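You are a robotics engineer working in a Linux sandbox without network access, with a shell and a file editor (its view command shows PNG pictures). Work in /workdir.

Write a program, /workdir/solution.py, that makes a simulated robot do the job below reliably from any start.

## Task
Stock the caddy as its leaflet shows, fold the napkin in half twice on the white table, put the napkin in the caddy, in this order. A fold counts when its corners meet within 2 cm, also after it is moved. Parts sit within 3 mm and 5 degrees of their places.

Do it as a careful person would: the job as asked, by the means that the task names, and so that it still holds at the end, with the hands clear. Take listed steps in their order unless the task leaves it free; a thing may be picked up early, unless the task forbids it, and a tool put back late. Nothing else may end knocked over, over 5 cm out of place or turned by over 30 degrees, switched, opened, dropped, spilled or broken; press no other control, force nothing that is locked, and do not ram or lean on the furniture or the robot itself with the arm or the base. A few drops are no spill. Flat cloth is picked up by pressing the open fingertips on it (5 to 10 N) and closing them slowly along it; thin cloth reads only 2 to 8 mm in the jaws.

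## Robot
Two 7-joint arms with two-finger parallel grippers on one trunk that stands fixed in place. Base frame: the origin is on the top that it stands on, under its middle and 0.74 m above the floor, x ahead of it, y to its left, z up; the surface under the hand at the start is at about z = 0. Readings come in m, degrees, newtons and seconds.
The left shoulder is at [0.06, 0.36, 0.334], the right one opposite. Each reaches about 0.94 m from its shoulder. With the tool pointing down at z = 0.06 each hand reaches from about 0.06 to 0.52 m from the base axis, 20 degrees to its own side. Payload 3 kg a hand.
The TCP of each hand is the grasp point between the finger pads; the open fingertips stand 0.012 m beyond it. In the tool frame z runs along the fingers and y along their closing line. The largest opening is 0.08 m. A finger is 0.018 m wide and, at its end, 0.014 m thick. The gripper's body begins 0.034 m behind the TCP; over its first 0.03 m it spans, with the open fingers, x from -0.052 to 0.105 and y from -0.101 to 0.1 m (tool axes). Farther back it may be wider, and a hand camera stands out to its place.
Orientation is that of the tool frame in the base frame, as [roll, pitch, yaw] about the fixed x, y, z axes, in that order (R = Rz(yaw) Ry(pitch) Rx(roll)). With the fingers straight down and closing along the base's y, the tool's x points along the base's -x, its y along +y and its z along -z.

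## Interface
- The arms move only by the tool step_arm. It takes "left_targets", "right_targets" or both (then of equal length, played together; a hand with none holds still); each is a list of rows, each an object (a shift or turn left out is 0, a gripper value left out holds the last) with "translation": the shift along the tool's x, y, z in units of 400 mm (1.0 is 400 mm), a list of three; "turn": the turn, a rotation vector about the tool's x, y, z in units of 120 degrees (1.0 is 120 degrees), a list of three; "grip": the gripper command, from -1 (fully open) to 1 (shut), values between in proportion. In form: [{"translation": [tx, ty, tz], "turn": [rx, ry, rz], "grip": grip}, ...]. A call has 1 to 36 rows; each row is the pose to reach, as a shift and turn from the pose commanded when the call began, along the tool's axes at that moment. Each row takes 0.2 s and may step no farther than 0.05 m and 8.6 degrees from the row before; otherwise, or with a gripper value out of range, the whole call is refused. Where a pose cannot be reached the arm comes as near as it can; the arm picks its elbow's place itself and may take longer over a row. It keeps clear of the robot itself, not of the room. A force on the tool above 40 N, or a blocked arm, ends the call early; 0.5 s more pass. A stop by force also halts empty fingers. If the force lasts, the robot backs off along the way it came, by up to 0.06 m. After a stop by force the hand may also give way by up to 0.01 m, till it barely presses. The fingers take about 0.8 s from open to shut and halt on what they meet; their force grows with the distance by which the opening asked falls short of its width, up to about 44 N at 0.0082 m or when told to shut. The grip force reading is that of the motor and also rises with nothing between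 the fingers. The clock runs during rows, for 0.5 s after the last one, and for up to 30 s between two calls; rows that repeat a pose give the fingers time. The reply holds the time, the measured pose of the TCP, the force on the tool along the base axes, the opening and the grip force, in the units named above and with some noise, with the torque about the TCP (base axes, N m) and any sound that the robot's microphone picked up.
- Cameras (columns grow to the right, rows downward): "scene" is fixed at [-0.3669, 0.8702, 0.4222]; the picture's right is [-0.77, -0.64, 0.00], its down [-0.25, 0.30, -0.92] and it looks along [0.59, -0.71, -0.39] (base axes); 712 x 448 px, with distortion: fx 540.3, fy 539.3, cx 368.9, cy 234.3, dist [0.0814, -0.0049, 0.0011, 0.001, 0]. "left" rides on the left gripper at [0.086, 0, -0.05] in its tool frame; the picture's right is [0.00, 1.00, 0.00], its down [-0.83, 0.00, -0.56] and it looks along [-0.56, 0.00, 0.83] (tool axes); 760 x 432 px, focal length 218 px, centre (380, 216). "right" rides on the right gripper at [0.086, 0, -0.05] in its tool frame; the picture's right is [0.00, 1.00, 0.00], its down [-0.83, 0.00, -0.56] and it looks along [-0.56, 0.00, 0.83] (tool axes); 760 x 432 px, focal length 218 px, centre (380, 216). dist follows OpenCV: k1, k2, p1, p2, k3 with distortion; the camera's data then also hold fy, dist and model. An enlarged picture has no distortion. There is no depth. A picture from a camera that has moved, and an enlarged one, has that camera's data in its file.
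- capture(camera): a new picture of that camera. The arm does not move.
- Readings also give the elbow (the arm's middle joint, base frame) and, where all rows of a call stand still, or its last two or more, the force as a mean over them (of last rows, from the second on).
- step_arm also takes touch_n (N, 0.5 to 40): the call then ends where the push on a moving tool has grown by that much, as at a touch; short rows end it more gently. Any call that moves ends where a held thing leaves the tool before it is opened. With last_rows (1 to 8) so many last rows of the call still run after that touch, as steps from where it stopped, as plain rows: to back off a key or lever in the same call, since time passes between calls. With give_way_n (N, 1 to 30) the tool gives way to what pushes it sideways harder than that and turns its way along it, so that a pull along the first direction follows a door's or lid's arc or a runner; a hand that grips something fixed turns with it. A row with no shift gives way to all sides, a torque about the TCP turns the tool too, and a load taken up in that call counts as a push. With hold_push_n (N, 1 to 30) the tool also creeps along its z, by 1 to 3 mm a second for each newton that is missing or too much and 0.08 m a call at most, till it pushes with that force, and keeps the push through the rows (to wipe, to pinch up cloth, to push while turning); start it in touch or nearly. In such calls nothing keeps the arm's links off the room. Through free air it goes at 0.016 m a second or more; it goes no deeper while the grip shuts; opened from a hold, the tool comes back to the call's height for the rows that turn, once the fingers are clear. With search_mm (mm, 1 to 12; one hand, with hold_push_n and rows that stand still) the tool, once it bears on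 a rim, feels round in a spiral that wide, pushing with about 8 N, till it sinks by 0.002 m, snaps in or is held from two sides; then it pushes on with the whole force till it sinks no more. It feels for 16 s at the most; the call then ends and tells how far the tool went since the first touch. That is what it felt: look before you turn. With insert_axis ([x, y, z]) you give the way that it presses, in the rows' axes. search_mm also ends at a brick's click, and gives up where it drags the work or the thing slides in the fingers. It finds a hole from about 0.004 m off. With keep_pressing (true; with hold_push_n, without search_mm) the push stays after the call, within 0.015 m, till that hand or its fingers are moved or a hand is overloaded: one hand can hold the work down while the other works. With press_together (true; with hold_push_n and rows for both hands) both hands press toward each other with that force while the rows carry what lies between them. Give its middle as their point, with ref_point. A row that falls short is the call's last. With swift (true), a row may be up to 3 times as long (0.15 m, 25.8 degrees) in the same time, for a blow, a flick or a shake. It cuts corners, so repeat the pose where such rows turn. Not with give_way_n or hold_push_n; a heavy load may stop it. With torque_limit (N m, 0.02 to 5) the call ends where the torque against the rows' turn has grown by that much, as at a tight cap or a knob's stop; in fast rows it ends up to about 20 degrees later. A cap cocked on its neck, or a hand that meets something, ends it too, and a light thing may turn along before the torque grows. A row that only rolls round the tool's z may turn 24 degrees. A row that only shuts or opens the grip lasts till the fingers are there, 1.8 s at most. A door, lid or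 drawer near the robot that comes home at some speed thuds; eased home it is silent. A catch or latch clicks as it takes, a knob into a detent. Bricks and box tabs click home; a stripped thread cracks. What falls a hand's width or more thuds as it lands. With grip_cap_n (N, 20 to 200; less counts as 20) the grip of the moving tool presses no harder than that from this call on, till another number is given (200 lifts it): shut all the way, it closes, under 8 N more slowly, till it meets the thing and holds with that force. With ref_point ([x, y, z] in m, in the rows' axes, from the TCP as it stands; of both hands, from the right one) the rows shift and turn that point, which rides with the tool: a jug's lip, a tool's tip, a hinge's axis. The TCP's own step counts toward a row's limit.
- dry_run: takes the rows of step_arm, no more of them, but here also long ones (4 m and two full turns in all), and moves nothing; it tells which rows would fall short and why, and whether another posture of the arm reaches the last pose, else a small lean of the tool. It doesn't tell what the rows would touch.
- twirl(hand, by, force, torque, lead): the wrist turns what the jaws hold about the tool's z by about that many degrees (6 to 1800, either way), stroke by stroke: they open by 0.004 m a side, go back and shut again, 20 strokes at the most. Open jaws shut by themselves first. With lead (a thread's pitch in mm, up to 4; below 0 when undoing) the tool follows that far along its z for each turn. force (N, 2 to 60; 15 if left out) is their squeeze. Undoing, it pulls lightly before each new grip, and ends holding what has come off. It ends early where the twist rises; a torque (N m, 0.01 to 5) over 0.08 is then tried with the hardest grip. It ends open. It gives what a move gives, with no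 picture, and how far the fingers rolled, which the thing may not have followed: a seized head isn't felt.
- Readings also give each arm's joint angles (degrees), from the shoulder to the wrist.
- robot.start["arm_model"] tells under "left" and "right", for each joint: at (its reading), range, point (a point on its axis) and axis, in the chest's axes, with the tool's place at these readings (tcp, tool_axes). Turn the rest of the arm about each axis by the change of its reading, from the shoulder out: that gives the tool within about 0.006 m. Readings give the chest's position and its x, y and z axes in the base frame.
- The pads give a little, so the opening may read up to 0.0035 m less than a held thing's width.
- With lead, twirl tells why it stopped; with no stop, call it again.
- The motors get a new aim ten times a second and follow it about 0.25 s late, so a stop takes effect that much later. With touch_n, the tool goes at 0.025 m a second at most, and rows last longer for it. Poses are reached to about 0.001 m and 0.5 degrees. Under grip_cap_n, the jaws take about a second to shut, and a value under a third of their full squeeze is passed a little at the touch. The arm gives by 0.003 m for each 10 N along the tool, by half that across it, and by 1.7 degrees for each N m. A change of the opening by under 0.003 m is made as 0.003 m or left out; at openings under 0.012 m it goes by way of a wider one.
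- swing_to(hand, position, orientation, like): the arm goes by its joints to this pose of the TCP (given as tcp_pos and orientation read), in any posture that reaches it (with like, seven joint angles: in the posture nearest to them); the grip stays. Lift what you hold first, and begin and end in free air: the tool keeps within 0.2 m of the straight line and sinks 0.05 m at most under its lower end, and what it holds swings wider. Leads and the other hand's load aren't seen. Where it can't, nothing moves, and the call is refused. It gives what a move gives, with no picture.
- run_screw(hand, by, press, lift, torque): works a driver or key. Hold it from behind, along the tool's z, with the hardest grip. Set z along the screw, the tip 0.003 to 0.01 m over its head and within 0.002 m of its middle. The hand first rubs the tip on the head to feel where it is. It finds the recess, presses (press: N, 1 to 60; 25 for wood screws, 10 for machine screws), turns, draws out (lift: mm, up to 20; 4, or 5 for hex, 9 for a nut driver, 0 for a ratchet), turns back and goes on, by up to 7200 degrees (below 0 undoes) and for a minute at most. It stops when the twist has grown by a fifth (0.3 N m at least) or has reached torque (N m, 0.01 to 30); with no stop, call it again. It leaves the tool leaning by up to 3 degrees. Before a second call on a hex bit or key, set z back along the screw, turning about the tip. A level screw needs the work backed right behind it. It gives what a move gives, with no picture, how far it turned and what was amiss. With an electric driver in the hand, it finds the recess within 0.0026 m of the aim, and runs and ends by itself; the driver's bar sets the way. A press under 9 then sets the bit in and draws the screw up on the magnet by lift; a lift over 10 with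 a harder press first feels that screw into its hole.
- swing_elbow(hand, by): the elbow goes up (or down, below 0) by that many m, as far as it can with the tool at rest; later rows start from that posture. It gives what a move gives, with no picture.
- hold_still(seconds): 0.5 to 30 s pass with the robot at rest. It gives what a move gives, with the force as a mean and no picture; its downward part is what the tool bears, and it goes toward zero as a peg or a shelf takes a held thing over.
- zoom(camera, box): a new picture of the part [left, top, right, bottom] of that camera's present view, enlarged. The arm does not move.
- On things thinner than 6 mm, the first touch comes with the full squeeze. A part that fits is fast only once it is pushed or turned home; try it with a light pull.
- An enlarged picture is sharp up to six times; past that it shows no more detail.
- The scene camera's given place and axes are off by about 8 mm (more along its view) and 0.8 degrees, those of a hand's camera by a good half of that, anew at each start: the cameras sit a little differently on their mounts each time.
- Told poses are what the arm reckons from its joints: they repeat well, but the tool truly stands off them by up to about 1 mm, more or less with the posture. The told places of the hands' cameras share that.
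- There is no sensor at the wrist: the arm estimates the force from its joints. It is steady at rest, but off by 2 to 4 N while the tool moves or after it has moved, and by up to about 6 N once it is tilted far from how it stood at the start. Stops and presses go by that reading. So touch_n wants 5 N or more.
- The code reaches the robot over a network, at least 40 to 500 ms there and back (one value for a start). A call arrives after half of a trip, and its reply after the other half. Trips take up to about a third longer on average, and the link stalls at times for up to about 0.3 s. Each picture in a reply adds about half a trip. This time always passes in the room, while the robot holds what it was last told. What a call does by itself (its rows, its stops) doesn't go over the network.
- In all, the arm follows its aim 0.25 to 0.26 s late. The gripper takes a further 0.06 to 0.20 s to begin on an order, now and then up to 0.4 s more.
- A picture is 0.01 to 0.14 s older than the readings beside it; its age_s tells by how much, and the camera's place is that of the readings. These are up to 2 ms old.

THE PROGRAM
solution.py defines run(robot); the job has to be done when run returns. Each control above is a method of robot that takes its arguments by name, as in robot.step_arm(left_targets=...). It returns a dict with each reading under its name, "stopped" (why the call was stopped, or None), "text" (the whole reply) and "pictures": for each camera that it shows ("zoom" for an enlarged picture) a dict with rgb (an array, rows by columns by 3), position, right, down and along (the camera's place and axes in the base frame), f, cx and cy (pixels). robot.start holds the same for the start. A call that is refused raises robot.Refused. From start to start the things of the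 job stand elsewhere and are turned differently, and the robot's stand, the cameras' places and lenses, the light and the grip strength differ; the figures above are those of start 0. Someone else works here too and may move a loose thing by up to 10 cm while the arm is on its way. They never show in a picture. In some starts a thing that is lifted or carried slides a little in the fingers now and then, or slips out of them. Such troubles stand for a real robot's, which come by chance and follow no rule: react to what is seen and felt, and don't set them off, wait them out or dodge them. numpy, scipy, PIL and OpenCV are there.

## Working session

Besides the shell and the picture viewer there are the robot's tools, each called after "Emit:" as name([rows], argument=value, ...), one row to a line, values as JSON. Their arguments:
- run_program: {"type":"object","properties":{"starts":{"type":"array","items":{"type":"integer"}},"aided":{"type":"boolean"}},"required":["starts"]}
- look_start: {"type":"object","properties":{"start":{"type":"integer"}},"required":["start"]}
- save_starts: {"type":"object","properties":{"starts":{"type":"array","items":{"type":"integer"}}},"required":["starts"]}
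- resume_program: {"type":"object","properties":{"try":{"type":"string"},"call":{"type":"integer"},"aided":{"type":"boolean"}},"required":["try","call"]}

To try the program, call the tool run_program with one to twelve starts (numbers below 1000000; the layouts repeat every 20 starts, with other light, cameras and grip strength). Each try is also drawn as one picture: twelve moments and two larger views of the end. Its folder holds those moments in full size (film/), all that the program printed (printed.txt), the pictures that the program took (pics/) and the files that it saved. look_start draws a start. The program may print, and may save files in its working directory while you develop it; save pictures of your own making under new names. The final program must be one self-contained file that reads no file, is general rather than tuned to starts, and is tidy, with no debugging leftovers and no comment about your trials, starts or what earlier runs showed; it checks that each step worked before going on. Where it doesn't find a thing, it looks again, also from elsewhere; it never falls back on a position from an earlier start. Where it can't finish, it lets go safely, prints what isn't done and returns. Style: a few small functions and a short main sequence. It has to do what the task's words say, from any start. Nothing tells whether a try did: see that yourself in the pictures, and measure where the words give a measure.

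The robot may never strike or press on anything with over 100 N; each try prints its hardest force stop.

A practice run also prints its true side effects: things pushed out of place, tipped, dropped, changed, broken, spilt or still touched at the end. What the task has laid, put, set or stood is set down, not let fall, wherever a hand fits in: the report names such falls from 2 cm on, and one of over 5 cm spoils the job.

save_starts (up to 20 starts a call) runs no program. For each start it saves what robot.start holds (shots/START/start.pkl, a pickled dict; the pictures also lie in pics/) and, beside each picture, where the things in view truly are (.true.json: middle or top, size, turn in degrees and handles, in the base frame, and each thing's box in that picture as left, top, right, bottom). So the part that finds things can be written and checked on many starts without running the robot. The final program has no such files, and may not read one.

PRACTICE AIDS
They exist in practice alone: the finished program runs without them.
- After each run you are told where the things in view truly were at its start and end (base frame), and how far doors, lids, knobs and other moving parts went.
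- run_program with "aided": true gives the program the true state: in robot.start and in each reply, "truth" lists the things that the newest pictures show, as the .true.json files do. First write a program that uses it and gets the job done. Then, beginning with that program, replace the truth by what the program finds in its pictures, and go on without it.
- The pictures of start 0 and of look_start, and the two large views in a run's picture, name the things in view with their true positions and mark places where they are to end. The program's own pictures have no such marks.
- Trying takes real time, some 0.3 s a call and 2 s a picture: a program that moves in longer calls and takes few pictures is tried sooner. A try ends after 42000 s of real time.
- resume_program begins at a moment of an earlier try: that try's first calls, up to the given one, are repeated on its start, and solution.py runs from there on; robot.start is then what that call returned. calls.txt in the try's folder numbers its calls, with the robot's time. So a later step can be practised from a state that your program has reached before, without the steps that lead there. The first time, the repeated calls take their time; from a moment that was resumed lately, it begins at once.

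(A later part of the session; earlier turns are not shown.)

```bash
cd /workdir; cat src/60_cloth.py
```

```text
# ---------------------------------------------------------------- handling the napkin

# The part of the table that both hands reach, the heading along which they draw the cloth side by side,
# and the bounds that they keep to while they work on it.
BENCH, AHEAD = np.array([0.38, -0.135]), 40
BOUNDS = np.float32([(0.12, -0.2), (0.3, -0.4), (0.78, -0.4), (0.78, -0.06), (0.54, -0.045), (0.54, 0.165), (0.12, 0.165)])
BENCH_AXES = towards(np.array([AHEAD, AHEAD + 90]))
ASIDE = {"left": Pose(0.33, 0.14, 0.25, -45), "right": Pose(0.5, -0.5, 0.24, 0)}
OVERVIEW = Pose(0.51, -0.21, 0.29, 0, 30)
TURNTABLE, STRIP_MIDDLE, STRIP_BEARING = np.array([0.36, -0.175]), np.array([0.42, -0.165]), 135
SKIM, PLEAT, HANG, TAB = 0.019, 0.049, 0.145, 0.043
OPEN_HAND = hand_points(WIDEST)


def bench(ahead, left):
    return BENCH + (ahead, left) @ BENCH_AXES


def see_napkin(arms):
    arms.swing("right", OVERVIEW)
    return Napkin(Chart(look(arms, BENCH, 0.28, 0), BENCH, 0.3, 0.002))


def eased(arms, hand, grasp):
    """Near its own shoulder an arm cannot press lightly, so the wrist is tipped away from it as far as needed."""
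    outward = grasp.spot - arms.links[hand].shoulder
    tilt = 280 * max(0.432 - length(outward), 0) / np.cos(np.radians(grasp.yaw - heading(outward)))
    return grasp._replace(tilt=tilt)


def clear_of_left(arms, grasp):
    """Whether the right hand and forearm would keep off the left hand."""
    left, forearm = arms.pose("left"), np.linspace(arms.links["right"].shoulder, grasp.spot)
    hands = [pose.place + pose.turn.apply(OPEN_HAND) for pose in (left, grasp)]
    return cdist(*hands).min() > 0.05 and length(forearm - left.spot).min() > 0.115


def workable(arms, hand, grasp):
    """Whether the hand has room for a pinch, at a spot where none has just failed."""
    links = arms.links[hand]
    spots = (grasp.place + grasp.turn.apply(OPEN_HAND))[:, :2]
    return (-14 < grasp.tilt < 37 and length(grasp.spot - links.shoulder) < 0.76
            and abs(wrapped(grasp.yaw - links.middle_yaw(grasp.spot))) < 155
            and all(length(grasp.spot - spot) > 0.05 for spot in arms.failed_spots[-4:])
            and all(cv2.pointPolygonTest(BOUNDS, spot, False) > 0 for spot in spots)
            and (arms.gap("left") > 0.03 or clear_of_left(arms, grasp)))


def first_workable(arms, hand, napkin, grasps):
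    grasps = (eased(arms, hand, grasp) for grasp in grasps if napkin.bears(grasp))
    return next((grasp for grasp in grasps if workable(arms, hand, grasp)), None)


def check_hold(arms, hands):
    if not all(0.0011 < arms.gap(hand) < 0.02 for hand in hands):
        raise Trouble("the napkin is not between the fingers")


def shut(arms, hands, rise=0.0):
    """Eases off the table and shuts the jaws. Where the cloth halts them early, they bite again."""
    gap = max(map(arms.gap, hands))
    arms.grip(hands, [gap, gap, gap / 2, 0], rises=rise)
    for wider in (0.004, 0.004, 0.008):
        loose = [hand for hand in hands if arms.now[hand + "_grasp_force"] < 13 or arms.gap(hand) > 0.006]
        if loose:
            print('   reshut',[(h,arms.gap(h),arms.now[h+'_grasp_force']) for h in loose]) #DEBUG
            arms.grip(loose, [max(map(arms.gap, loose)) + wider])
            arms.grip(loose, [0])
    print('   pinch',*[(h,vu(arms.pose(h).spot),round(arms.pose(h).yaw),round(arms.pose(h).tilt),arms.gap(h),round(arms.now[h+'_grasp_force'])) for h in hands],round(arms.now['time_s'])) #DEBUG
    check_hold(arms, hands)


def stroke(arms, hands, widths, push, pinning=(0.0, 0.0)):
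    """Works the jaws through the widths with the fingertips pressed on the cloth. The pinning finger stays put."""
    gaps = [widths[0]] * 5
    for width in widths[1:]:
        gaps += [*np.linspace(gaps[-1], width, int(abs(gaps[-1] - width) / 0.0036) + 2)[1:]]
    shifts, down = np.outer(gaps[0] - np.array(gaps), pinning) / 2, arms.pose([*hands][-1]).turn.inv().apply(-UP)
    stopped = arms.grip(hands, gaps, shifts, hold_push_n=push, insert_axis=down.tolist())["stopped"]
    if stopped and "left the tool" not in stopped:
        raise Trouble(f"a pinch ended early: {stopped}")
    return stopped


def skim(arms, grasps):
    arms.travel({hand: [grasp.height(SKIM + abs(grasp.tilt) / 10000)] for hand, grasp in grasps.items()})


def gather(arms, grasps, wide, push=8, **options):
    """Pushes up a pleat and takes hold of it."""
    skim(arms, grasps)
    for _ in range(3):
        stopped = stroke(arms, grasps, (wide, 0.013), push, **options)
        wide = max(map(arms.gap, grasps))
        if wide < 0.022:
            break
    shut(arms, grasps, 0.0015 + 0.0003 * push * (not stopped))


def hover(arms, grasps, gap):
    if None in grasps.values():
        raise Trouble("the napkin cannot be handled where it lies")
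    for hand, grasp in grasps.items():
        arms.swing(hand, grasp.height(0.13))
    arms.travel({hand: [grasp.height(0.045)] for hand, grasp in grasps.items()}, gap=gap)


def pinch(arms, grasps, **options):
    arms.failed_spots += [grasp.spot for grasp in grasps.values() if grasp]
    hover(arms, grasps, PLEAT)
    gather(arms, grasps, PLEAT, **options)
    arms.failed_spots.clear()


def lift(arms, poses):
    arms.travel({hand: [arms.pose(hand).shifted(up=0.06), pose] for hand, pose in poses.items()}, speed=0.16, ease=3)


def trail(arms, ends, bearing, steps, **options):
    """Moves the cloth along the bearing by steps that are given as distances behind and above the ends."""
    arms.travel({hand: [end.shifted(-back * towards(bearing), up) for back, up in steps]
                 for hand, end in ends.items()}, **options)
    check_hold(arms, ends)


def lay_halves(arms, ends, bearing, hang=HANG):
    """Lays down cloth that hangs in two halves. A calm, shallow landing keeps their hems from tucking under."""
    trail(arms, ends, bearing, [(hang + 0.09, hang + 0.03)], speed=0.14, ease=3)
    landing = [(hang + 0.08, hang + 0.01), (hang - 0.03, hang - 0.03), (0.02, 0.012), (0, 0)]
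    trail(arms, ends, bearing, landing, speed=0.11, ease=3)
    cz(arms,'landed') #DEBUG
    lay_over(arms, SIDE, bearing, 0.05)


def span(arms):
    return length(arms.pose("left").place - arms.pose("right").place)


def abreast(arms, middle, z, bearing, apart):
    """Where both hands get when they move as one, to face the bearing on either side of a spot."""
    turn = wrapped(bearing + 90 - heading(arms.pose("left").spot - arms.pose("right").spot))
    return {hand: Pose(*(middle + side * apart / 2 * towards(bearing + 90)), z, arms.pose(hand).yaw + turn)
            for hand, side in SIDE.items()}


def lay_taut(arms, z, releasing):
    """Pulls the cloth taut between the hands, swings its lower edge out and draws it towards the robot."""
    aloft = bench(0.085, -0.01), 0.35, AHEAD
    lift(arms, abreast(arms, *aloft, max(span(arms) - 0.015, 0.2)))
    check_hold(arms, SIDE)
    arms.travel({hand: [pose] for hand, pose in abreast(arms, *aloft, 0.44).items()}, speed=0.02, touch_n=7)
    print('   taut %.3f'%span(arms),[round(float(arms.now[h+'_ft_force'][:2]@BENCH_AXES[1])) for h in SIDE]) #DEBUG
    apart = span(arms) - 0.007
    if "left" not in releasing:
        cz(arms,'hung'); shot(arms,'hung') #DEBUG
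        arms.travel({hand: [pose] + [pose.shifted(up=0.06), pose.shifted(up=-0.06)] * 4 + [pose] * 5
                     for hand, pose in abreast(arms, *aloft, apart - 0.008).items()}, speed=0.7, swift=True)
        cz(arms,'shaken'); shot(arms,'shaken') #DEBUG
    slant = np.interp(apart, (0.305, 0.335), (0, 1))
    bearing, hang = AHEAD + 18 * slant, 0.265 - 0.05 * slant
    end = bench(0.11 * slant - 0.115, -0.167 - 0.075 * slant) + apart / 2 * towards(bearing + 90)
    landing = [(hang, hang + 0.04), (hang - 0.04, hang - 0.025), (0.02, 0.012), (0, 0)]
    trail(arms, abreast(arms, end, max(z, 0.022 + 0.03 * slant), bearing, apart), bearing + 180, landing, speed=0.18)
    lay_over(arms, releasing, bearing + 180, 0.035)
    let_go(arms, releasing)


def lay_over(arms, hands, bearing, sweep):
    """The jaws open, and the rear finger tips the standing pleat over ahead."""
    shifts = np.outer([0.005, 0.015, 0.025, (0.015 + sweep) / 2, sweep], towards(bearing))
    arms.grip(hands, [0.02, 0.04, 0.04, 0.04, 0.04], shifts, [0, 0, 0.002, 0.008, 0.02])


def let_go(arms, hands):
    """Sets down what the hands hold and raises them."""
    holding = [hand for hand in hands if arms.gap(hand) < 0.03]
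    astray = {hand: arms.pose(hand) for hand in holding if max(arms.pose(hand)[1:3]) > 0.08}
    with suppress(Trouble):
        arms.travel({hand: [pose._replace(y=min(pose.y, 0.05), z=0.06)] for hand, pose in astray.items()}, speed=0.12)
    if holding:
        arms.grip(holding, [0.04], rises=0.004)
    low = {hand: arms.pose(hand) for hand in hands if arms.pose(hand).z < 0.12}
    outward = np.clip(max([0, *((BENCH - pose.spot) @ BENCH_AXES[0] - 0.05 for pose in low.values())]), 0, 0.08)
    arms.travel({hand: [pose.height(0.05)] for hand, pose in low.items() if pose.z < 0.04})
    with suppress(Trouble):
        arms.travel({hand: [pose.shifted(up=0.04), pose.shifted(outward * BENCH_AXES[0]).height(0.15)]
                     for hand, pose in low.items()}, gap=WIDEST)


def stand_back(arms):
    """Frees both hands and takes the left one out of the picture."""
    let_go(arms, SIDE)
    way = ASIDE["left"].spot - arms.pose("left").spot
    with suppress(Trouble):
        if span(arms) < 0.2:
            arms.move("left", arms.pose("left").shifted(0.45 * way, 0.03))
    if length(arms.pose("left").place - ASIDE["left"].place) > 0.01:
        arms.swing("left", ASIDE["left"])


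def edge_grasps(hand, edges, score):
    """Pinches that close along the outline, the best first."""
    return [Pose(*(edge.spot + 0.015 * towards(edge.inward)), 0, wrapped(edge.inward, -60 * SIDE[hand], 180))
            for edge in sorted(edges, key=score, reverse=True)]


def draw_out(arms, heaped):
    """Trails the cloth over the table from the left hand. A heap first hangs, so that its lowest corner comes last."""
    yaw = AHEAD - 90
    route = [arms.pose("left").height(0.07)]
    if heaped:
        far = Pose(*bench(0.01, -0.165), 0.475, yaw).leaning(AHEAD + 90, 25)
        arms.move("left", route.pop().height(0.13), far.shifted(0.015 * BENCH_AXES[1]))
        arms.move("left", far, speed=0.01)
    route += [Pose(*bench(0.115, 0.22), 0.09, yaw), Pose(*bench(0.135, 0.27), 0.08, yaw - 20)]
    arms.move("left", *route, speed=0.14)
    check_hold(arms, ["left"])


def first_hold(arms, napkin):
    """A corner for the left hand, the leftmost one if the cloth lies open, or else an outlying piece of hem."""
    pull = BENCH_AXES[1] * (0 if napkin.heaped else 3)
    corners = [Pose(*(tip.spot + depth * towards(tip.inward)), 0, tip.inward + turn)
               for tip in sorted(napkin.tips(), key=lambda tip: -tip.merit - tip.spot @ pull) if tip.merit > 0.2
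               for depth, turn in product((0.04, 0.052), (0, 180))]
    hems = edge_grasps("left", napkin.edges(), lambda edge: edge.merit + 2 * length(edge.spot - napkin.middle))
    return first_workable(arms, "left", napkin, corners + hems)


def second_hold(arms, napkin):
    """A piece of hem by a corner next to the held one. Near the opposite corner, the halves would hang together."""
    held = arms.pose("left").spot
    farthest = min(length(napkin.outline - held).max() - 0.07, CLOTH)
    corners = [tip.spot for tip in napkin.tips() if tip.merit > 0.3 and 0.22 < length(tip.spot - held) < farthest]

    def score(edge):
        away = length(edge.spot - held)
        by_corner = any(length(edge.spot - corner) < 0.06 for corner in corners)
        return edge.merit + 0.3 * by_corner - 5 * max(away - farthest, 0.24 - away, 0)

    edges = [edge for edge in napkin.edges() if length(edge.spot - held) > 0.215]
    return first_workable(arms, "right", napkin, edge_grasps("right", edges, score))


def take_second_hold(arms):
    """The right hand tries hems till it has one ply alone."""
    for _ in range(3):
        grasp = second_hold(arms, see_napkin(arms))
        with suppress(Trouble):
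            pinch(arms, {"right": grasp})
            if arms.gap("right") < 0.0025:
                return
            arms.failed_spots.append(grasp.spot)
        let_go(arms, ["right"])
    raise Trouble("the right hand finds no bare hem")


def shake_out(arms, napkin):
    """The left hand keeps a corner while the right one takes a hem, till the cloth falls open between them."""
    arms.swing("right", ASIDE["right"])
    pinch(arms, {"left": first_hold(arms, napkin)})
    for _ in range(2):
        arms.swing("right", ASIDE["right"])
        draw_out(arms, napkin.heaped)
        arms.failed_spots.append(arms.pose("left").spot)
        take_second_hold(arms)
        lay_taut(arms, 0.05, ["right"])
        napkin = see_napkin(arms)
        if not napkin.heaped:
            return


def slide(arms, start, end, turn):
    """The left hand presses on the napkin at one spot and slides it to another, turning it on the way."""
    grasp = Pose(*start, 0, -60 - turn / 2)
    arms.swing("right", ASIDE["right"])
    hover(arms, {"left": grasp}, 0.07)
    skim(arms, {"left": grasp})
    arms.grip(["left"], [0.07] * 5, hold_push_n=8)
    pivot = Pose(*TURNTABLE, arms.pose("left").z, grasp.yaw)
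    turned = pivot._replace(yaw=grasp.yaw + turn)
    arms.move("left", pivot, turned, turned.shifted(end - TURNTABLE), speed=0.05, hold_push_n=8)
    print('   slid',vu(start),vu(end),round(turn)) #DEBUG


def bare_hems(napkin):
    """Both ends of each long side along which the checks run as they do along a hem, the clearest first."""
    hems = []
    for right, left in napkin.sides():
        merit = np.mean([napkin.weave(spot, heading(left - right))
                         for spot in napkin.nearest(np.linspace(right, left, 7)[1:-1])])
        if not napkin.heaped: print('   side',vu(right),vu(left),int(1000*length(left-right)),round(heading(left-right)-130),'%.2f'%merit) if length(left-right)>0.2 else 0 #DEBUG
        if 0.24 < length(left - right) < 0.36 and merit > 0.25:
            hems.append((merit + length(left - right) - abs(wrapped(heading(left - right) - AHEAD - 90)) / 600, right, left))
    return [hem[1:] for hem in sorted(hems, key=lambda hem: -hem[0])]


def hem_holds(arms, napkin, right, left):
    """A pinch for each hand near the ends of a hem, provided that it faces away from the robot within reach."""
    bearing, grasps = heading(left - right), {}
    for hand, end in (("right", right), ("left", left)):
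        spots = napkin.nearest(end - SIDE[hand] * np.arange(0.016, 0.08, 0.004)[:, None] * towards(bearing))
        grasps[hand] = first_workable(arms, hand, napkin, [
            Pose(*(spot + 0.034 * towards(bearing + 90)), 0, bearing - 180) for spot in spots])
    if (all(grasps.values()) and abs(wrapped(bearing - AHEAD - 80)) < 40
            and length(grasps["left"].spot - grasps["right"].spot) > max(0.205, length(left - right) - 0.08)):
        return grasps
    return None


def bring_round(arms, napkin, right, left):
    """Slides the napkin so that this hem lies at the far side of the bench."""
    middle = napkin.chart.grid.reshape(-1, 2)[ndimage.distance_transform_edt(napkin.mask).argmax()]
    ahead, aside = (middle - (left + right) / 2) @ towards(heading(left - right) - np.array([90, 0])).T
    slide(arms, middle, bench(0.15 + ahead, aside - 0.02), wrapped(AHEAD + 90 - heading(left - right)))


def shape(napkin, ahead, across, stray):
    """The napkin's corners, if it lies as a rectangle with its sides in those ranges, else None."""
    corners = napkin.frame(AHEAD)
    sides, (least, most) = length(np.roll(corners, -1, 0) - corners), np.transpose([ahead, across] * 2)
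    strays = [*length(napkin.nearest(corners) - corners),
              *(abs(cv2.pointPolygonTest(np.float32(corners), spot, True)) for spot in napkin.outline)]
    if (sides>least-0.05).all(): print('   shape',np.round(1000*sides).astype(int).tolist(),np.round(1000*np.array(strays[:4])).astype(int).tolist(),round(1000*max(strays[4:])),'dg',round(1000*float(np.diff(length(corners[:2]-corners[2:]))[0]))) #DEBUG
    return corners if np.all((least < sides) & (sides < most)) and max(strays) < stray else None


def lying(arms, ahead, across, stray):
    """Stands back and gives the napkin's corners, provided that it has that shape."""
    stand_back(arms)
    corners = shape(see_napkin(arms), ahead, across, stray)
    if corners is None:
        raise Trouble("the napkin does not lie straight")
    return corners


def spread(arms):
    """Shakes the napkin out, then smooths it by one hem and by the opposite one till it lies square."""
    smoothed, slid = 0, False
    for _ in range(30):
        stand_back(arms)
        napkin = see_napkin(arms)
        corners = shape(napkin, (0.278, 0.335), (0.316, 0.342), 0.008 + 0.002 * smoothed)
        if smoothed >= 2 and corners is not None:
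            return corners
        hems = [] if napkin.heaped or smoothed > 4 else bare_hems(napkin)
        grasps = hem_holds(arms, napkin, *hems[0]) if hems else None
        slid = bool(hems) and not grasps and not slid
        with suppress(Trouble):
            if grasps:
                pinch(arms, grasps)
                lay_taut(arms, 0.022, SIDE)
                smoothed += 1
            elif slid:
                bring_round(arms, napkin, *hems[0])
            else:
                smoothed = 0
                shake_out(arms, napkin)
    raise Trouble("the napkin would not lie open")


def crosswise(corners):
    return heading(corners[2:].sum(0) - corners[:2].sum(0))


def fold_first(arms, corners):
    """Lifted by the middles of two opposite hems, the napkin hangs in halves and is laid down so."""
    grasps = {}
    for hand, near, far in (("right", *corners[:2]), ("left", *corners[:1:-1])):
        along, left = towards(heading(far - near) + np.array([0, 90]))
        grasp = Pose(*(far - CLOTH / 2 * along - SIDE[hand] * 0.014 * left), 0, heading(-left))
        grasps[hand] = eased(arms, hand, grasp)
    pinch(arms, grasps)
    apart = span(arms) + 0.003
    lift(arms, abreast(arms, bench(0.03, -0.025), HANG + 0.05, AHEAD, apart))
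    shot(arms,'hang1') #DEBUG
    lay_halves(arms, abreast(arms, bench(-0.072, -0.022), 0.022, AHEAD, apart), AHEAD + 180)


def place_strip(arms, corners):
    """The inner ply creeps out in the second fold, so the end where it falls short goes to the right."""
    turn = wrapped(STRIP_BEARING - crosswise(corners))
    for e in (corners[:2],corners[2:]): look(arms,e.mean(0),0.1,0) #DEBUG
    slide(arms, corners.mean(0), STRIP_MIDDLE, turn - 180 * (overhang(arms, corners) > 0))


def fold_second(arms, corners):
    """Both hands take the right end by its corners and turn it over. They lean ahead, so that it falls flat."""
    left, along = towards(crosswise(corners)), towards(heading(corners[1] - corners[0]))
    near = Pose(*(corners[0] + 0.022 * along + (TAB - 0.0285) * left), 0.045, crosswise(corners) - 90, 0, 2)
    grasps = {"right": near, "left": near.shifted(0.125 * along)._replace(tilt=33)}
    for hand in grasps:
        arms.swing(hand, grasps[hand].shifted(0.035 * SIDE[hand] * along, 0.07))
    arms.travel({hand: [grasp] for hand, grasp in grasps.items()}, gap=0.057)
    gather(arms, grasps, 0.057, pinning=left)
    cz(arms,'pinched') #DEBUG
    arcs = {}
    for hand, run in (("right", corners[3] - corners[0]), ("left", corners[2] - corners[1])):
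        start = arms.pose(hand)._replace(z=0.025, lean=0)
        arcs[hand] = [start.shifted(share * (run - 2 * TAB * left), 0.023 * share + 0.09 * rise)
                      .leaning(crosswise(corners), 30 * min(1, 1.2 * share))
                      for share, rise in towards(np.arange(30, 181, 25)) * (-0.5, 1) + (0.5, 0)]
    arms.travel(arcs, speed=0.12)
    check_hold(arms, SIDE)
    cz(arms,'down') #DEBUG
    arms.grip(SIDE, [0.015, 0.03], np.outer([0.002, 0.004], left))
    arms.travel({hand: [arms.pose(hand).shifted(0.04 * left, 0.03)] for hand in SIDE}, speed=0.1)
    cz(arms,'off') #DEBUG
    arms.travel({hand: [grasps[hand].shifted(run * 0.9).height(0.15)] for hand in SIDE}, gap=WIDEST)


def stow(arms, corners, caddy):
    """Takes the folded napkin by its second crease and draws it low over the caddy's rim into the tray."""
    yaw = heading(corners[1] - corners[0])
    inward = towards(yaw + 90)
    grasp = Pose(*(corners[:2].mean(0) + 0.01 * inward), 0, yaw, 20)
    pinch(arms, {"right": grasp}, pinning=inward)
    shot(arms,'pinch3') #DEBUG
    gate = Pose(*caddy.spot(TRAY_MIDDLE + (-0.015, 0.17)), 0.062, caddy.angle - 18, 20)
    inside = Pose(*caddy.spot(TRAY_MIDDLE + (0, -0.01)), 0.062, caddy.angle, 20, -8)
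    end = Pose(*caddy.spot(TRAY_MIDDLE + (0, -0.04)), 0.035, caddy.angle, 20, -14)
    arms.move("right", grasp.height(0.03), gate, speed=0.07)
    shot(arms,'gate') #DEBUG
    if DRY: arms.move('right',gate.height(0.04)); lay_over(arms,['right'],-90,0.035); return stand_back(arms) #DEBUG
    arms.move("right", inside, speed=0.07)
    shot(arms,'inside') #DEBUG
    arms.move("right", end, speed=0.07)
    shot(arms,'end') #DEBUG
    check_hold(arms, ["right"])
    lay_over(arms, ["right"], caddy.angle - 90, 0.025)
    arms.move("right", arms.pose("right").shifted(up=0.05), end.height(0.2))
```

```bash
cd /workdir; cat src/10_motion.py src/20_sight.py src/50_clothsight.py
```

```text
"""Stocks the table caddy as its leaflet shows, folds the napkin in half twice and lays it in the caddy."""
from collections import namedtuple
from contextlib import suppress
from itertools import product

import cv2
import numpy as np
from scipy import ndimage
from scipy.optimize import least_squares
from scipy.spatial.distance import cdist
from scipy.spatial.transform import Rotation

SIDE = {"left": 1, "right": -1}
UP = np.array([0.0, 0.0, 1.0])
WIDEST = 0.08
FLIP = Rotation.from_euler("y", 180, degrees=True)


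class Trouble(Exception):
    """A step did not work."""


def at(spot, z):
    return np.array([spot[0], spot[1], z], float)


def towards(degrees):
    angle = np.radians(degrees)
    return np.stack([np.cos(angle), np.sin(angle)], -1)


def heading(vector):
    return np.degrees(np.arctan2(vector[1], vector[0]))


def length(vector):
    return np.linalg.norm(vector, axis=-1)


def wrapped(degrees, middle=0.0, period=360.0):
    return (degrees - middle + period / 2) % period - period / 2 + middle


# ---------------------------------------------------------------- arms

class Pose(namedtuple("Pose", "x y z yaw tilt lean", defaults=(0.0, 0.0))):
    """Fingers down. Yaw 0 has the camera on the robot's side, tilt raises the camera, lean tips the hand sideways."""

    @classmethod
    def of(cls, place, turn):
        return cls(*place, *(turn * FLIP).as_euler("xyz", degrees=True)[::-1])

    @property
    def place(self):
        return np.array(self[:3])

    @property
    def spot(self):
        return np.array(self[:2])

    @property
    def turn(self):
        return Rotation.from_euler("xyz", [self.lean, self.tilt, self.yaw], degrees=True) * FLIP

    def height(self, z):
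        return self._replace(z=z)

    def shifted(self, across=(0.0, 0.0), up=0.0):
        return self._replace(x=self.x + across[0], y=self.y + across[1], z=self.z + up)

    def leaning(self, bearing, angle):
        """The same place, with the wrist tipped by that angle towards the bearing."""
        tipping = Rotation.from_rotvec(at(angle * towards(bearing + 90), 0), degrees=True)
        return Pose.of(self.place, tipping * self.turn)


class Linkage:
    """One arm's kinematics, to tell beforehand what posture a move leads to."""

    def __init__(self, hand, start):
        self.side = SIDE[hand]
        self.model = {key: np.array(value) for key, value in start["arm_model"][hand].items()}
        self.chest = np.array(start["chest position"]), np.array(start["chest axes"]).T
        self.shoulder = (self.chest[0] + self.chest[1] @ self.model["point"][0])[:2]

    def forward(self, joints):
        model, (shift, turn), axes, points = self.model, self.chest, [], []
        spins = Rotation.from_rotvec(model["axis"] * (joints - model["at"])[:, None], degrees=True).as_matrix()
        for axis, point, spin in zip(model["axis"], model["point"], spins):
            axes.append(turn @ axis)
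            points.append(turn @ point + shift)
            shift, turn = shift + turn @ (point - spin @ point), turn @ spin
        return turn @ model["tcp"] + shift, turn @ model["tool_axes"].T, np.array(axes), np.array(points)

    def solve(self, joints, pose, rounds=3):
        joints, place, turn = np.array(joints, float), pose.place, pose.turn.as_matrix()
        for _ in range(rounds):
            tcp, tool, axes, points = self.forward(joints)
            miss = np.r_[place - tcp, Rotation.from_matrix(turn @ tool.T).as_rotvec()]
            slope = np.vstack([np.cross(axes, tcp - points).T, axes.T])
            step = np.degrees(slope.T @ np.linalg.solve(slope @ slope.T + 1e-5 * np.eye(6), miss))
            joints += step / max(1.0, np.abs(step).max() / 20)
        return joints

    def middle_yaw(self, spot):
        return heading(spot - self.shoulder) + self.side * self.model["range"][6].mean()

    def unwound(self, pose):
        """The same pose with its yaw counted the way round that the wrist can turn."""
        return pose._replace(yaw=wrapped(pose.yaw, self.middle_yaw(pose.spot)))

    def easy_posture(self, pose):
        """Joint angles for a pose with the elbow straight up."""
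        pose, bearing = self.unwound(pose), heading(pose.spot - self.shoulder)
        joints = np.array([-self.side * bearing, 10, 0, 120, 0, 50, self.side * (pose.yaw - bearing)])
        for _ in range(4):
            joints[0], joints[2] = joints[0] + joints[2] / 2, joints[2] / 2
            joints = self.solve(joints, pose, 5)
        return joints

    def follows(self, joints, poses, spare=0.5):
        """Whether the arm gets through the poses with its joints off their ends and its elbow tucked in."""
        low, high = self.model["range"].T
        for pose in poses:
            joints = self.solve(joints, pose)
            tcp, _, _, points = self.forward(joints)
            if (length(tcp - pose.place) > 0.003 or min(*(joints - low), *(high - joints)) < spare
                    or self.side * (points[3][1] - self.shoulder[1]) > 0.17):
                return False
        return True


def between(routes, speed=0.2, ease=1):
    """Cuts routes of equally many poses, one for each hand, into rows. Changes of pace take ease rows."""
    routes = np.array(routes, float).swapaxes(0, 1)
    rows = [routes[0]] * (ease - 1)
    for first, last in zip(routes, routes[1:]):
        step = last - first
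        count = int(max(length(step[:, :3]).max() / (0.2 * speed), length(step[:, 3:]).max() / 7.5)) + 1
        rows += [first + step * (row + 1) / count for row in range(count)]
    rows += [routes[-1]] * (ease - 1)
    rows = [np.mean(rows[row:row + ease], 0) for row in range(len(rows) - ease + 1)]
    return [[Pose(*pose) for pose in track] for track in np.swapaxes(rows, 0, 1)]


class Arms:
    """The robot's controls in base coordinates, with its newest readings."""

    def __init__(self, robot):
        self.robot = robot
        self.now = dict(robot.start)
        self.links = {hand: Linkage(hand, robot.start) for hand in SIDE}
        self.mount = np.zeros(6)
        self.failed_spots = []

    def call(self, name, **arguments):
        try:
            reply = getattr(self.robot, name)(**arguments)
        except self.robot.Refused as refusal:
            raise Trouble(f"{name} was refused: {refusal}") from None
        self.now.update(reply)
        return reply

    def pose(self, hand):
        turn = Rotation.from_euler("xyz", self.now[hand + "_orientation"], degrees=True)
        return self.links[hand].unwound(Pose.of(self.now[hand + "_tcp_pos"], turn))

    def gap(self, hand):
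        return self.now[hand + "_finger_gap"]

    def rows(self, hand, poses, gaps):
        here = self.pose(hand)
        back = here.turn.inv()
        rows = [{"translation": (back.apply(pose.place - here.place) / 0.4).tolist(),
                 "turn": ((back * pose.turn).as_rotvec(degrees=True) / 120).tolist()} for pose in poses]
        for row, gap in zip(rows, gaps):
            row["grip"] = float(np.clip(1 - 2 * gap / WIDEST, -1, 1))
        return rows

    def prepare(self, hand, track):
        """Makes sure that the arm can follow the track, if need be by raising an elbow that has drifted aside."""
        if not self.links[hand].follows(self.now[hand + "_joint angles"], track):
            self.call("swing_elbow", hand=hand, by=0.1)
            print('   elbow',hand,np.round(self.now[hand + "_joint angles"]).astype(int).tolist()) #DEBUG
            if not self.links[hand].follows(self.now[hand + "_joint angles"], track):
                raise Trouble(f"the {hand} arm cannot make a move safely")

    def travel(self, routes, speed=0.2, ease=1, gap=None, **options):
        """Takes the hands together through their poses on straight lines."""
        if not routes:
            return None
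        lines = [[self.pose(hand), *map(self.links[hand].unwound, route)] for hand, route in routes.items()]
        tracks = dict(zip(routes, between(lines, speed, ease)))
        for hand, track in tracks.items():
            self.prepare(hand, track)
        for first in range(0, len(track), 36):
            reply = self.call("step_arm", **options, **{
                hand + "_targets": self.rows(hand, track[first:first + 36], [] if gap is None else [gap])
                for hand, track in tracks.items()})
            if "out of reach" in reply["text"] or reply["stopped"] and "touch_n" not in options:
                raise Trouble(f"a move ended early: {reply['stopped'] or 'out of reach'}")
            if reply["stopped"]:
                break
        return reply

    def move(self, hand, *route, **options):
        return self.travel({hand: route}, **options)

    def settle(self, hand, *route, **options):
        """A move that takes out what the arm falls short by at its end."""
        if len(route) > 1 or length(self.pose(hand).place - route[0].place) > 0.002:
            self.move(hand, *route, **options)
        for _ in range(2):
            if length(self.pose(hand).spot - route[-1].spot) > 0.0004:
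                self.move(hand, route[-1])

    def swing(self, hand, pose):
        """Goes through free air by the joints, which also brings the elbow back up, or else on a straight line."""
        try:
            self.call("swing_to", hand=hand, position=pose.place.tolist(),
                      orientation=pose.turn.as_euler("xyz", degrees=True).tolist(),
                      like=self.links[hand].easy_posture(pose).tolist())
        except Trouble:
            self.move(hand, pose)
        if length(self.pose(hand).place - pose.place) > 0.01:
            raise Trouble(f"the {hand} arm did not get where it was sent")

    def grip(self, hands, gaps, shifts=0.0, rises=0.0, **options):
        """Works the jaws, a row for each gap, with a small move of the hand to go with each."""
        moves = list(zip(np.broadcast_to(shifts, (len(gaps), 2)), np.broadcast_to(rises, len(gaps))))
        return self.call("step_arm", **options, **{
            hand + "_targets": self.rows(hand, [self.pose(hand).shifted(*move) for move in moves], gaps)
            for hand in hands})


# ---------------------------------------------------------------- sight

EYE = np.array([0.086, 0.0, -0.05])
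EYE_AXES = np.array([[0.0, 1.0, 0.0], [-0.827, 0.0, -0.562], [-0.562, 0.0, 0.827]])
FOCAL, FRAME = 218, np.array([760, 432])


class View:
    """A hand camera's picture. The mount is the camera's shift and turn from its told pose, in its own axes."""

    def __init__(self, picture, mount):
        self.rgb = np.asarray(picture["rgb"], np.float32)
        self.white = np.median(self.rgb[self.rgb[..., 2] >= np.percentile(self.rgb[..., 2], 85)], 0)
        self.told = np.array(picture["position"]), np.array([picture[key] for key in ("right", "down", "along")])
        self.focal, self.centre = picture["f"], np.array([picture["cx"], picture["cy"]])
        self.remount(mount)

    def remount(self, mount):
        place, axes = self.told
        self.place = place + mount[:3] @ axes
        self.axes = Rotation.from_rotvec(mount[3:]).as_matrix() @ axes

    def pixels(self, points):
        seen = (points - self.place) @ self.axes.T
        return seen[..., :2] / np.maximum(seen[..., 2:], 1e-3) * self.focal + self.centre

    def spots(self, pixels, z):
        """Where the rays through these pixels meet a level plane."""
        rays = (pixels - self.centre) / self.focal @ self.axes[:2] + self.axes[2]
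        return self.place[:2] + rays[..., :2] * ((z - self.place[2]) / rays[..., 2])[..., None]


class Chart:
    """A level plane of a view redrawn from straight above, rows along x and columns along y."""

    def __init__(self, view, middle, reach, z, step=0.001):
        self.origin, self.step = np.asarray(middle) - reach, step
        count = int(2 * reach / step) + 1
        self.grid = self.origin + step * np.dstack(np.indices((count, count)))
        pixels = view.pixels(np.dstack([self.grid, np.full((count, count), z)]))
        self.rgb = cv2.remap(view.rgb, pixels.astype(np.float32), None, cv2.INTER_LINEAR)
        self.logs = np.log((cv2.GaussianBlur(self.rgb, (0, 0), 1) + 6) / (view.white + 6))

    @property
    def shades(self):
        """Red over green, green over blue and brightness, as logarithms that are zero for white."""
        return np.dstack([-np.diff(self.logs), self.logs[..., 1]])

    def outline(self, mask):
        contours, _ = cv2.findContours(mask.astype(np.uint8), cv2.RETR_EXTERNAL, cv2.CHAIN_APPROX_NONE)
        return self.origin + self.step * max(contours, key=cv2.contourArea)[:, 0, ::-1]

    def read(self, layer, spots):
        cells = np.clip(np.round((spots - self.origin) / self.step).astype(int), 0, len(layer) - 1)
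        return layer[cells[..., 0], cells[..., 1]]


def disc(radius):
    return cv2.getStructuringElement(cv2.MORPH_ELLIPSE, (2 * radius + 1,) * 2)


def opened(mask, radius):
    return cv2.morphologyEx(mask.astype(np.uint8), cv2.MORPH_OPEN, disc(radius))


def closed(mask, radius):
    return cv2.morphologyEx(mask.astype(np.uint8), cv2.MORPH_CLOSE, disc(radius))


def look(arms, middle, reach, z):
    """The right hand's picture of a level disc, enlarged as far as that allows."""
    pose = arms.pose("right")
    rim = np.array([at(middle + reach * way, z) for way in towards(np.arange(0, 360, 15))])
    seen = (pose.turn.inv().apply(rim - pose.place) - EYE) @ EYE_AXES.T
    pixels = np.clip(seen[:, :2] / np.maximum(seen[:, 2:], 0.01) * FOCAL + FRAME / 2, 0, FRAME).round()
    reply = arms.call("zoom", camera="right", box=[int(edge) for edge in (*pixels.min(0), *pixels.max(0))])
    return View(reply["pictures"]["zoom"], arms.mount)


# ---------------------------------------------------------------- seeing the napkin

CLOTH, CHECKS = 0.33, 0.029
Edge = namedtuple("Edge", "spot inward merit")


class Napkin:
    """The checked cloth as it lies in a chart. Its outline runs anticlockwise."""

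    def __init__(self, chart):
        red, yellow, _ = np.moveaxis(chart.shades, 2, 0)
        self.chart, dye = chart, red - 0.6 * np.maximum(yellow, 0)
        patches, count = ndimage.label(closed(opened(dye > 0.09, 1), 10))
        checks = ndimage.sum_labels(dye > 0.5, patches, np.arange(count + 1))
        if checks[1:].max(initial=0) < 1000:
            raise Trouble("the napkin is not in sight")
        self.mask = ndimage.binary_fill_holes(patches == 1 + checks[1:].argmax())
        self.outline = chart.outline(self.mask)
        self.spots, self.shade = chart.grid[self.mask], chart.logs[self.mask][:, 1]
        self.area, self.middle = len(self.spots) * chart.step ** 2, self.spots.mean(0)
        self.heaped = self.area < 0.53 * CLOTH ** 2

    def nearest(self, spots):
        return self.outline[length(self.outline - spots[..., None, :]).argmin(-1)]

    def weave(self, spot, bearing):
        """How clearly the checks near a spot run along and across the bearing, as they do along a hem."""
        near = length(self.spots - spot) < 0.045
        spots, shade = self.spots[near][::3], self.shade[near][::3]
        bearings = bearing + np.arange(-9, 10, 3)
        waves = [np.exp(2j * np.pi / CHECKS * spots @ towards(bearings + side).T) for side in (0, 90)]
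        return np.abs((shade - shade.mean()) @ waves).min(0).max() / (len(shade) * shade.std())

    def tips(self):
        """The outline's sharp points. The merit is high at the cloth's own corners."""
        around = towards(np.arange(0, 360, 5)) * np.array([0.02, 0.028, 0.036])[:, None, None]
        covered = self.chart.read(self.mask, self.outline[:, None, None] + around)
        angles = 360 * covered.mean((1, 2))
        tips = []
        for index in np.argsort(angles)[:np.sum(angles < 150)]:
            spot, inward = self.outline[index], heading(around[covered[index]].sum(0))
            if all(length(spot - tip.spot) > 0.03 for tip in tips):
                tips.append(Edge(spot, inward, self.weave(spot, inward + 45) - abs(angles[index] - 88) / 150))
        return tips

    def edges(self):
        """Spots all along the outline. The merit is high at hems and low at folds."""
        chords = np.roll(self.outline, -30, 0) - np.roll(self.outline, 30, 0)
        return [Edge(spot, heading(chord) + 90, self.weave(spot, heading(chord)))
                for spot, chord in zip(self.outline[::8], chords[::8])]

    def sides(self):
        """Both ends of each straight stretch of the outline, the longest first."""
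        ends = cv2.approxPolyDP(np.float32(self.outline), 0.025, True)[:, 0].astype(float)
        return sorted(zip(ends, np.roll(ends, -1, 0)), key=lambda side: -length(side[1] - side[0]))

    def bears(self, grasp):
        """Whether both fingertips would stand on cloth."""
        pads = np.array(list(product((-0.007, 0.007), (-0.029, -0.02, 0.02, 0.029))))
        return self.chart.read(self.mask, grasp.spot + pads @ towards(grasp.yaw + np.array([0, 90]))).all()

    def frame(self, bearing):
        """The corners where four lines along its edges meet, anticlockwise from the near right one."""
        middle, size, angle = cv2.minAreaRect(np.float32(self.outline))
        shares = (self.outline - middle) @ towards(np.array([angle, angle + 90])).T / size
        sectors = angle + heading(shares.T)
        lines = []
        for outward in wrapped(angle, bearing, 90) + np.array([180, 270, 0, 90]):
            edge = np.float32(1000 * self.outline[np.abs(wrapped(sectors - outward)) < 40])
            way, through = cv2.fitLine(edge, cv2.DIST_HUBER, 0, 0, 0).reshape(2, 2) / 1000
            lines.append(np.cross(at(through, 1), at(way, 0)))
        corners = np.cross(lines, np.roll(lines, -1, 0))
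        return corners[:, :2] / corners[:, 2:]
```

```bash
cd /workdir; cat exp/dev.py exp/cl.py exp/e24.py; cat ev.sh rs.sh t3.py lg.py sq.py; cat exp/mounts.py | cut -c1-200 | head -8
```

```text
import time, pickle
from itertools import combinations
np.set_printoptions(precision=4, suppress=True, linewidth=200)
LOG=[]
_call=Arms.call
STD=('time_s','left_','right_','chest','left j','right j')
def _dbg(self,name,**kw):
    if self.now['time_s']>CAP: raise RuntimeError('cap')
    r=_call(self,name,**kw)
    LOG.append((name,kw,{k:v for k,v in self.now.items() if k not in('pictures','arm_model')}))
    if name in('step_arm','hold_still','swing_to','swing_elbow') and VERB:
        hs=[h for h in SIDE if h+'_targets' in kw or kw.get('hand')==h] or SIDE
        extra=' | '.join(l for l in r['text'].split('\n') if not l.startswith(STD))
        opt={k:v for k,v in kw.items() if 'targets' not in k and k not in('position','orientation','like','hand','insert_axis')}
        print(f"#{len(LOG)} t={r['time_s']}",*[f"{h[0]} {self.pose(h).place} {np.round(self.pose(h)[3:]).astype(int)} F{r[h+'_ft_force']} g{self.gap(h)}/{r[h+'_grasp_force']}" for h in hs],opt or '',extra[:170])
    return r
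Arms.call=_dbg
VERB=False
Trouble.__init__=lambda s,m:(print('TROUBLE',m),Exception.__init__(s,m))[1]
CAP=200
def dump():
    pickle.dump(LOG,open('log.pkl','wb'))
def truth(arms,name):
    return [t for t in arms.now.get('truth',[]) if t['name']==name]
def run(robot):
    t=time.time()
    try: main(Arms(robot))
    except Exception as e:
        import traceback; print('EXC',repr(e),[(f.name,f.lineno) for f in traceback.extract_tb(e.__traceback__)])
    finally:
        dump(); print('real',time.time()-t, time.strftime('%H:%M:%S')); print('.\n'*3+' '*2500)
KEYS= [(0.5487, -0.1106, 0.3148), (0.5551, -0.0698, 0.2702), (0.5526, -0.0891, 0.3403), (0.5119, -0.0772, 0.2455), (0.6273, -0.0347, 0.3399), (0.5533, -0.0859, 0.2898), (0.4854, -0.0008, 0.3099), (0.5508, -0.1007, 0.2924), (0.5492, -0.1087, 0.2578), (0.5919, -0.1164, 0.2392), (0.5491, -0.1075, 0.2732), (0.5564, -0.0925, 0.2858), (0.4851, -0.0014, 0.3195), (0.5563, -0.06, 0.2754), (0.567, -0.0413, 0.3465), (0.4853, -0.0061, 0.2427), (0.523, -0.022, 0.3162), (0.5816, -0.1031, 0.344), (0.5497, -0.1054, 0.3307), (0.55, -0.1029, 0.328)]
def which(a):
    d=np.linalg.norm(np.array(KEYS)-a.pose('left').place,axis=1)
    return int(d.argmin()) if d.min()<0.002 else None
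META=[]
def note(a,kind,part=None):
    META.append((len(LOG),kind,part,a.now.get('truth'))); pickle.dump(META,open('meta.pkl','wb'))

def P(*v): return np.array(v,float)
def nap(a):
    t=truth(a,'napkin')
    if t:
        c=np.array(t[0]['own_corners'])
        print('   napkin',t[0]['own_corners'],t[0]['lies_open'],t[0]['top_z'])
        return c

def P(*v): return np.array(v,float)
def vu(p): return np.round(1000*(np.array(p)[...,:2]-BENCH)@BENCH_AXES.T).astype(int).tolist()
def nap(a,tag=''):
    t=truth(a,'napkin')
    if t:
        c=np.array(t[0]['own_corners'])
        print('   T',tag,vu(c),'z',np.round(c[:,2]*1000).astype(int),'open',t[0]['lies_open'],'top',t[0]['top_z'])
        return c
def gaps(c,tag=''):
    if c is not None: print('   GAPS',tag,{f'{i}{j}':int(1000*length(c[i]-c[j])) for i,j in combinations(range(4),2) if length(c[i]-c[j])<0.12})
_look=look
KIND=['survey']
def look(a,*x):
    v=_look(a,*x); note(a,KIND[0])
    if KIND[0]!='survey': nap(a,KIND[0])
    return v
def shot(a,tag,cam='right',box=None):
    a.call('zoom',camera=cam,box=box) if box else a.call('capture',camera=cam)
    note(a,tag); return nap(a,tag)
def corners(a):
    t=truth(a,'napkin'); return np.array(t[0]['own_corners']) if t else None
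def draglay(a,h,d,drop,run,z1=0.02):
    p=a.pose(h)
    return [p.height(drop+0.03).shifted(-0.02*d),p.height(drop+0.03).shifted((run-drop-0.05)*d),p.height(drop-0.02).shifted((run-drop+0.02)*d),p.height(0.035).shifted((run-0.025)*d),p.height(z1).shifted(run*d)]
def begin(a):
    s=which(a); a.mount=np.array(MOUNTS[s]); a.swing('left',ASIDE['left']); return s

def cz(a,tag):
    t=truth(a,'napkin')
    if t: c=np.array(t[0]['own_corners']); print('  ',tag,str(vu(c)).replace(', ',','),np.round(1000*c[:,2]).astype(int),t[0]['top_z'])
def overhang(a,q):
    c=corners(a); p=(c[:,:2]-q.mean(0))@towards(crosswise(q)); r=np.argsort(p); R,L=r[:2],r[2:]
    d=0
    for i in R:
        j=[k for k in L if (k-i)%2][0]; d+=(p[i]+p[j])/2*np.sign(c[[i,j],2].sum()-c[:,2].sum()/2)
    top=max(R,key=lambda i:c[i,2]+c[[k for k in L if (k-i)%2][0],2])
    h=HUNG[0]; far=np.argsort(h[:,:2]@BENCH_AXES[0])[2:]; dv=-(p[far].mean()*2-p.mean()*2)
    print('   overhang z-based %.0f hang-based %.0f'%(-1000*d,1000*dv)); return dv
HUNG=[None]
_shot=shot
def shot(a,tag,*x,**k):
    c=_shot(a,tag,*x,**k)
    if tag=='hang1': HUNG[0]=c
    return c
def main(a):
    global CAP,DRY
    s=which(a); DRY=s in CLOTH_ONLY; CAP=620
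    if DRY: a.mount=np.array(MOUNTS[s]); caddy=Caddy(0.357,-0.52,0)
    a.swing('left',ASIDE['left'])
    if not DRY: caddy=stock_caddy(a); a.move('right',a.pose('right').height(0.22),gap=WIDEST); print('MOUNT',a.mount.round(5).tolist(),caddy)
    for _ in range(5):
      try:
        KIND[0]='spread'; fold_first(a,spread(a)); KIND[0]='fold1'
        place_strip(a,lying(a,(0.14,0.182),(0.29,0.36),0.03))
        fold_second(a,lying(a,(0.14,0.182),(0.29,0.36),0.03)); KIND[0]='fold2'
        q=lying(a,(0.13,0.2),(0.13,0.2),0.03); look(a,q.mean(0),0.13,0)
        if DRY: continue
        stow(a,q,caddy); KIND[0]='carry'
        a.move('right',Pose(0.42,-0.5,0.25,0,30)); look(a,caddy.spot(),0.2,0.01)
        return gaps(corners(a),'3')
      except Trouble: pass
_see=see_napkin
def see_napkin(a):
    n=_see(a); print("   A%.2f"%(n.area/CLOTH**2))
    if KIND[0]!='spread': cz(a,KIND[0]); gaps(corners(a))
    return n
CLOTH_ONLY=(2,3,5,6,7,9,10,12)
#!/bin/bash
for d in runs/$1*; do echo -n "== ${d#*start} "; grep -E -v "^[. ]*$|^   T |real|${NO:-XXXX}" $d/printed.txt | sed -E "s/ +/ /g; s/[{}']//g; s/ pinch //; s/left/L/; s/right/R/; s/, /,/g; s/True/T/g; s/False/F/g; s/\(run,[0-9]+\),//; s/TROUBLE the/!/; s/ fingers did not catch the cloth/ miss/; s/ hand cannot pinch the napkin where it lies/ reach/; s/; the commanded.*//" | cut -c1-200 | tr '\n' ';' | cut -c1-${X:-700}; echo; done
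#!/bin/bash
date; for d in runs/$1*; do echo $d; grep -E -v "^[. ]*$|^   T " $d/printed.txt | cut -c1-250; done; rm -f view/m.jpg; python3 -c "
from show import *
show(sorted(glob.glob('runs/$1*')),${2:-0.62})"
from sq import *
import sys
rows=[]
for s in sys.argv[2:]:
    ims=story(f'runs/{sys.argv[1]}_start{s}'); rows+=[cv2.resize(i,(195,195),interpolation=cv2.INTER_AREA) for i in ims]
    while len(rows)%10: rows.append(rows[0]*0+255)
cv2.imwrite('view/m.jpg',np.vstack([np.hstack(rows[i:i+10]) for i in range(0,len(rows),10)])[...,::-1])
from off import *
def lg(d,t0,t1):
    L=pickle.load(open(d+'/log.pkl','rb'))
    for i,(n,kw,now) in enumerate(L):
        if t0<=now['time_s']<=t1:
            hs=[h for h in SIDE if h+'_targets' in kw or kw.get('hand')==h]
            s=''
            for h in hs:
                lean,tilt,yaw=(Rotation.from_euler('xyz',now[h+'_orientation'],degrees=True)*FLIP).as_euler('xyz',degrees=True)
                s+=f" {h[0]} {vu(now[h+'_tcp_pos'])} z{1000*now[h+'_tcp_pos'][2]:.1f} Fz{now[h+'_ft_force'][2]:.0f} g{1000*now[h+'_finger_gap']:.1f}/{now[h+'_grasp_force']}"
            t=[t for t in now.get('truth',[]) if t['name']=='napkin']
            if t: c=np.array(t[0]['own_corners']); s+=f" | {vu(c)} {np.round(1000*c[:,2]).astype(int)} {t[0]['top_z']}".replace(', ',',')
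            print(i+1,now['time_s'],n[:5],s,{k:v for k,v in kw.items() if k in('hold_push_n','touch_n')} or '',(now['stopped'] or '')[:60] if n=='step_arm' else '')
from viz import *
def seq(d,kinds=None,sel=slice(None),reach=0.3,step=0.002,mid=(0.38,-0.135)):
    ims=[]
    for k,p,f,tr in [m for m in metas(d) if m[0]!='survey' and (kinds is None or m[0] in kinds)][sel]:
        v=View(loadpic(f),np.zeros(6)); c=Chart(v,mid,reach,0.002,step)
        im=np.ascontiguousarray(c.rgb.astype(np.uint8))
        for t in [t for t in tr or [] if t['name']=='napkin']:
            for i,q in enumerate(t['own_corners']):
                cv2.circle(im,px(c,q),3,(0,0,255),1); cv2.putText(im,str(i),px(c,q),0,0.45,(0,0,255),1)
        cv2.putText(im,d.split('_')[-1]+' '+f.split('/')[-1][:3]+' '+k,(3,12),0,0.4,(0,255,0),1); ims.append(im)
    return ims
def drawg(im,c,g,col):
    if g is None: return
    a,b=towards(g.yaw+90)*0.03,towards(g.yaw+180)*0.025
    cv2.line(im,px(c,g.spot-a),px(c,g.spot+a),col,5); cv2.line(im,px(c,g.spot),px(c,g.spot+b),col,2)
def napof(d,i,s=None):
    k,p,f,tr=[m for m in metas(d) if m[0]!='survey'][i]
    return Napkin(Chart(View(loadpic(f),np.array(MOUNTS.get(int(d.split('start')[1]),[0]*6),float)),BENCH,0.3,0.002))
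def pinches(d):
    L=pickle.load(open(d+'/log.pkl','rb')); out=[]
    for i,(n,kw,now) in enumerate(L):
        if n=='step_arm' and kw.get('hold_push_n')==8:
            b=L[i-1][2]
            for h in SIDE:
                if h+'_targets' in kw:
                    yaw=(Rotation.from_euler('xyz',b[h+'_orientation'],degrees=True)*FLIP).as_euler('xyz',degrees=True)[2]
                    out.append((i,h,Pose(*b[h+'_tcp_pos'],yaw),now[h+'_finger_gap']))
    return out
def story(d,kinds=('spread','fold1','fold2','carry'),reach=0.28,step=0.002,mid=(0.36,-0.135)):
    M=[m for m in pickle.load(open(d+'/meta.pkl','rb'))]; ms=[(a[0],)+b for a,b in zip(M,metas(d)) if b[0] in kinds]; P=pinches(d); ims=[]
    for j,(n,k,p,f,tr) in enumerate(ms):
        c=Chart(View(loadpic(f),np.array(MOUNTS.get(int(d.split('start')[1]),[0]*6),float)),mid,reach,0.002,step)
        im=np.ascontiguousarray(c.rgb.astype(np.uint8)); nx=ms[j+1][0] if j+1<len(ms) else 1e9
        for i,h,g,gap in P:
            if n<=i<nx:
                a=towards(g.yaw+90)*0.03; cv2.line(im,px(c,g.spot-a),px(c,g.spot+a),(0,200,0) if gap>0.0011 else (0,0,0),3)
        for t in [t for t in tr or [] if t['name']=='napkin']:
            for i,q in enumerate(t['own_corners']):
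                cv2.circle(im,px(c,q),3,(0,0,255),-1); cv2.putText(im,str(i),px(c,q),0,0.55,(0,0,255),2)
        cv2.putText(im,d.split('start')[-1]+' '+k,(3,16),0,0.6,(0,0,0),2); ims.append(im)
    return ims

MOUNTS={0: [-0.0002, 0.00117, 0.01656, 0.00115, -0.00339, -0.00244], 1: [0.00098, -0.00397, -0.00179, 0.00277, -0.00521, -0.00148], 2: [-0.0021, -0.00162, -0.00543, 0.00172, 0.00071, -0.00011], 3: [0.

MOUNTS.update({12:[0.00065, -0.00185, 0.0048, 0.00883, -0.00079, 0.00068],13:[0.00184, 0.00114, -0.00088, -0.00113, 0.00024, -6e-05],14:[-0.00038, -0.00096, 0.00568, 0.00501, -0.00517, -0.00387],15:[-
```

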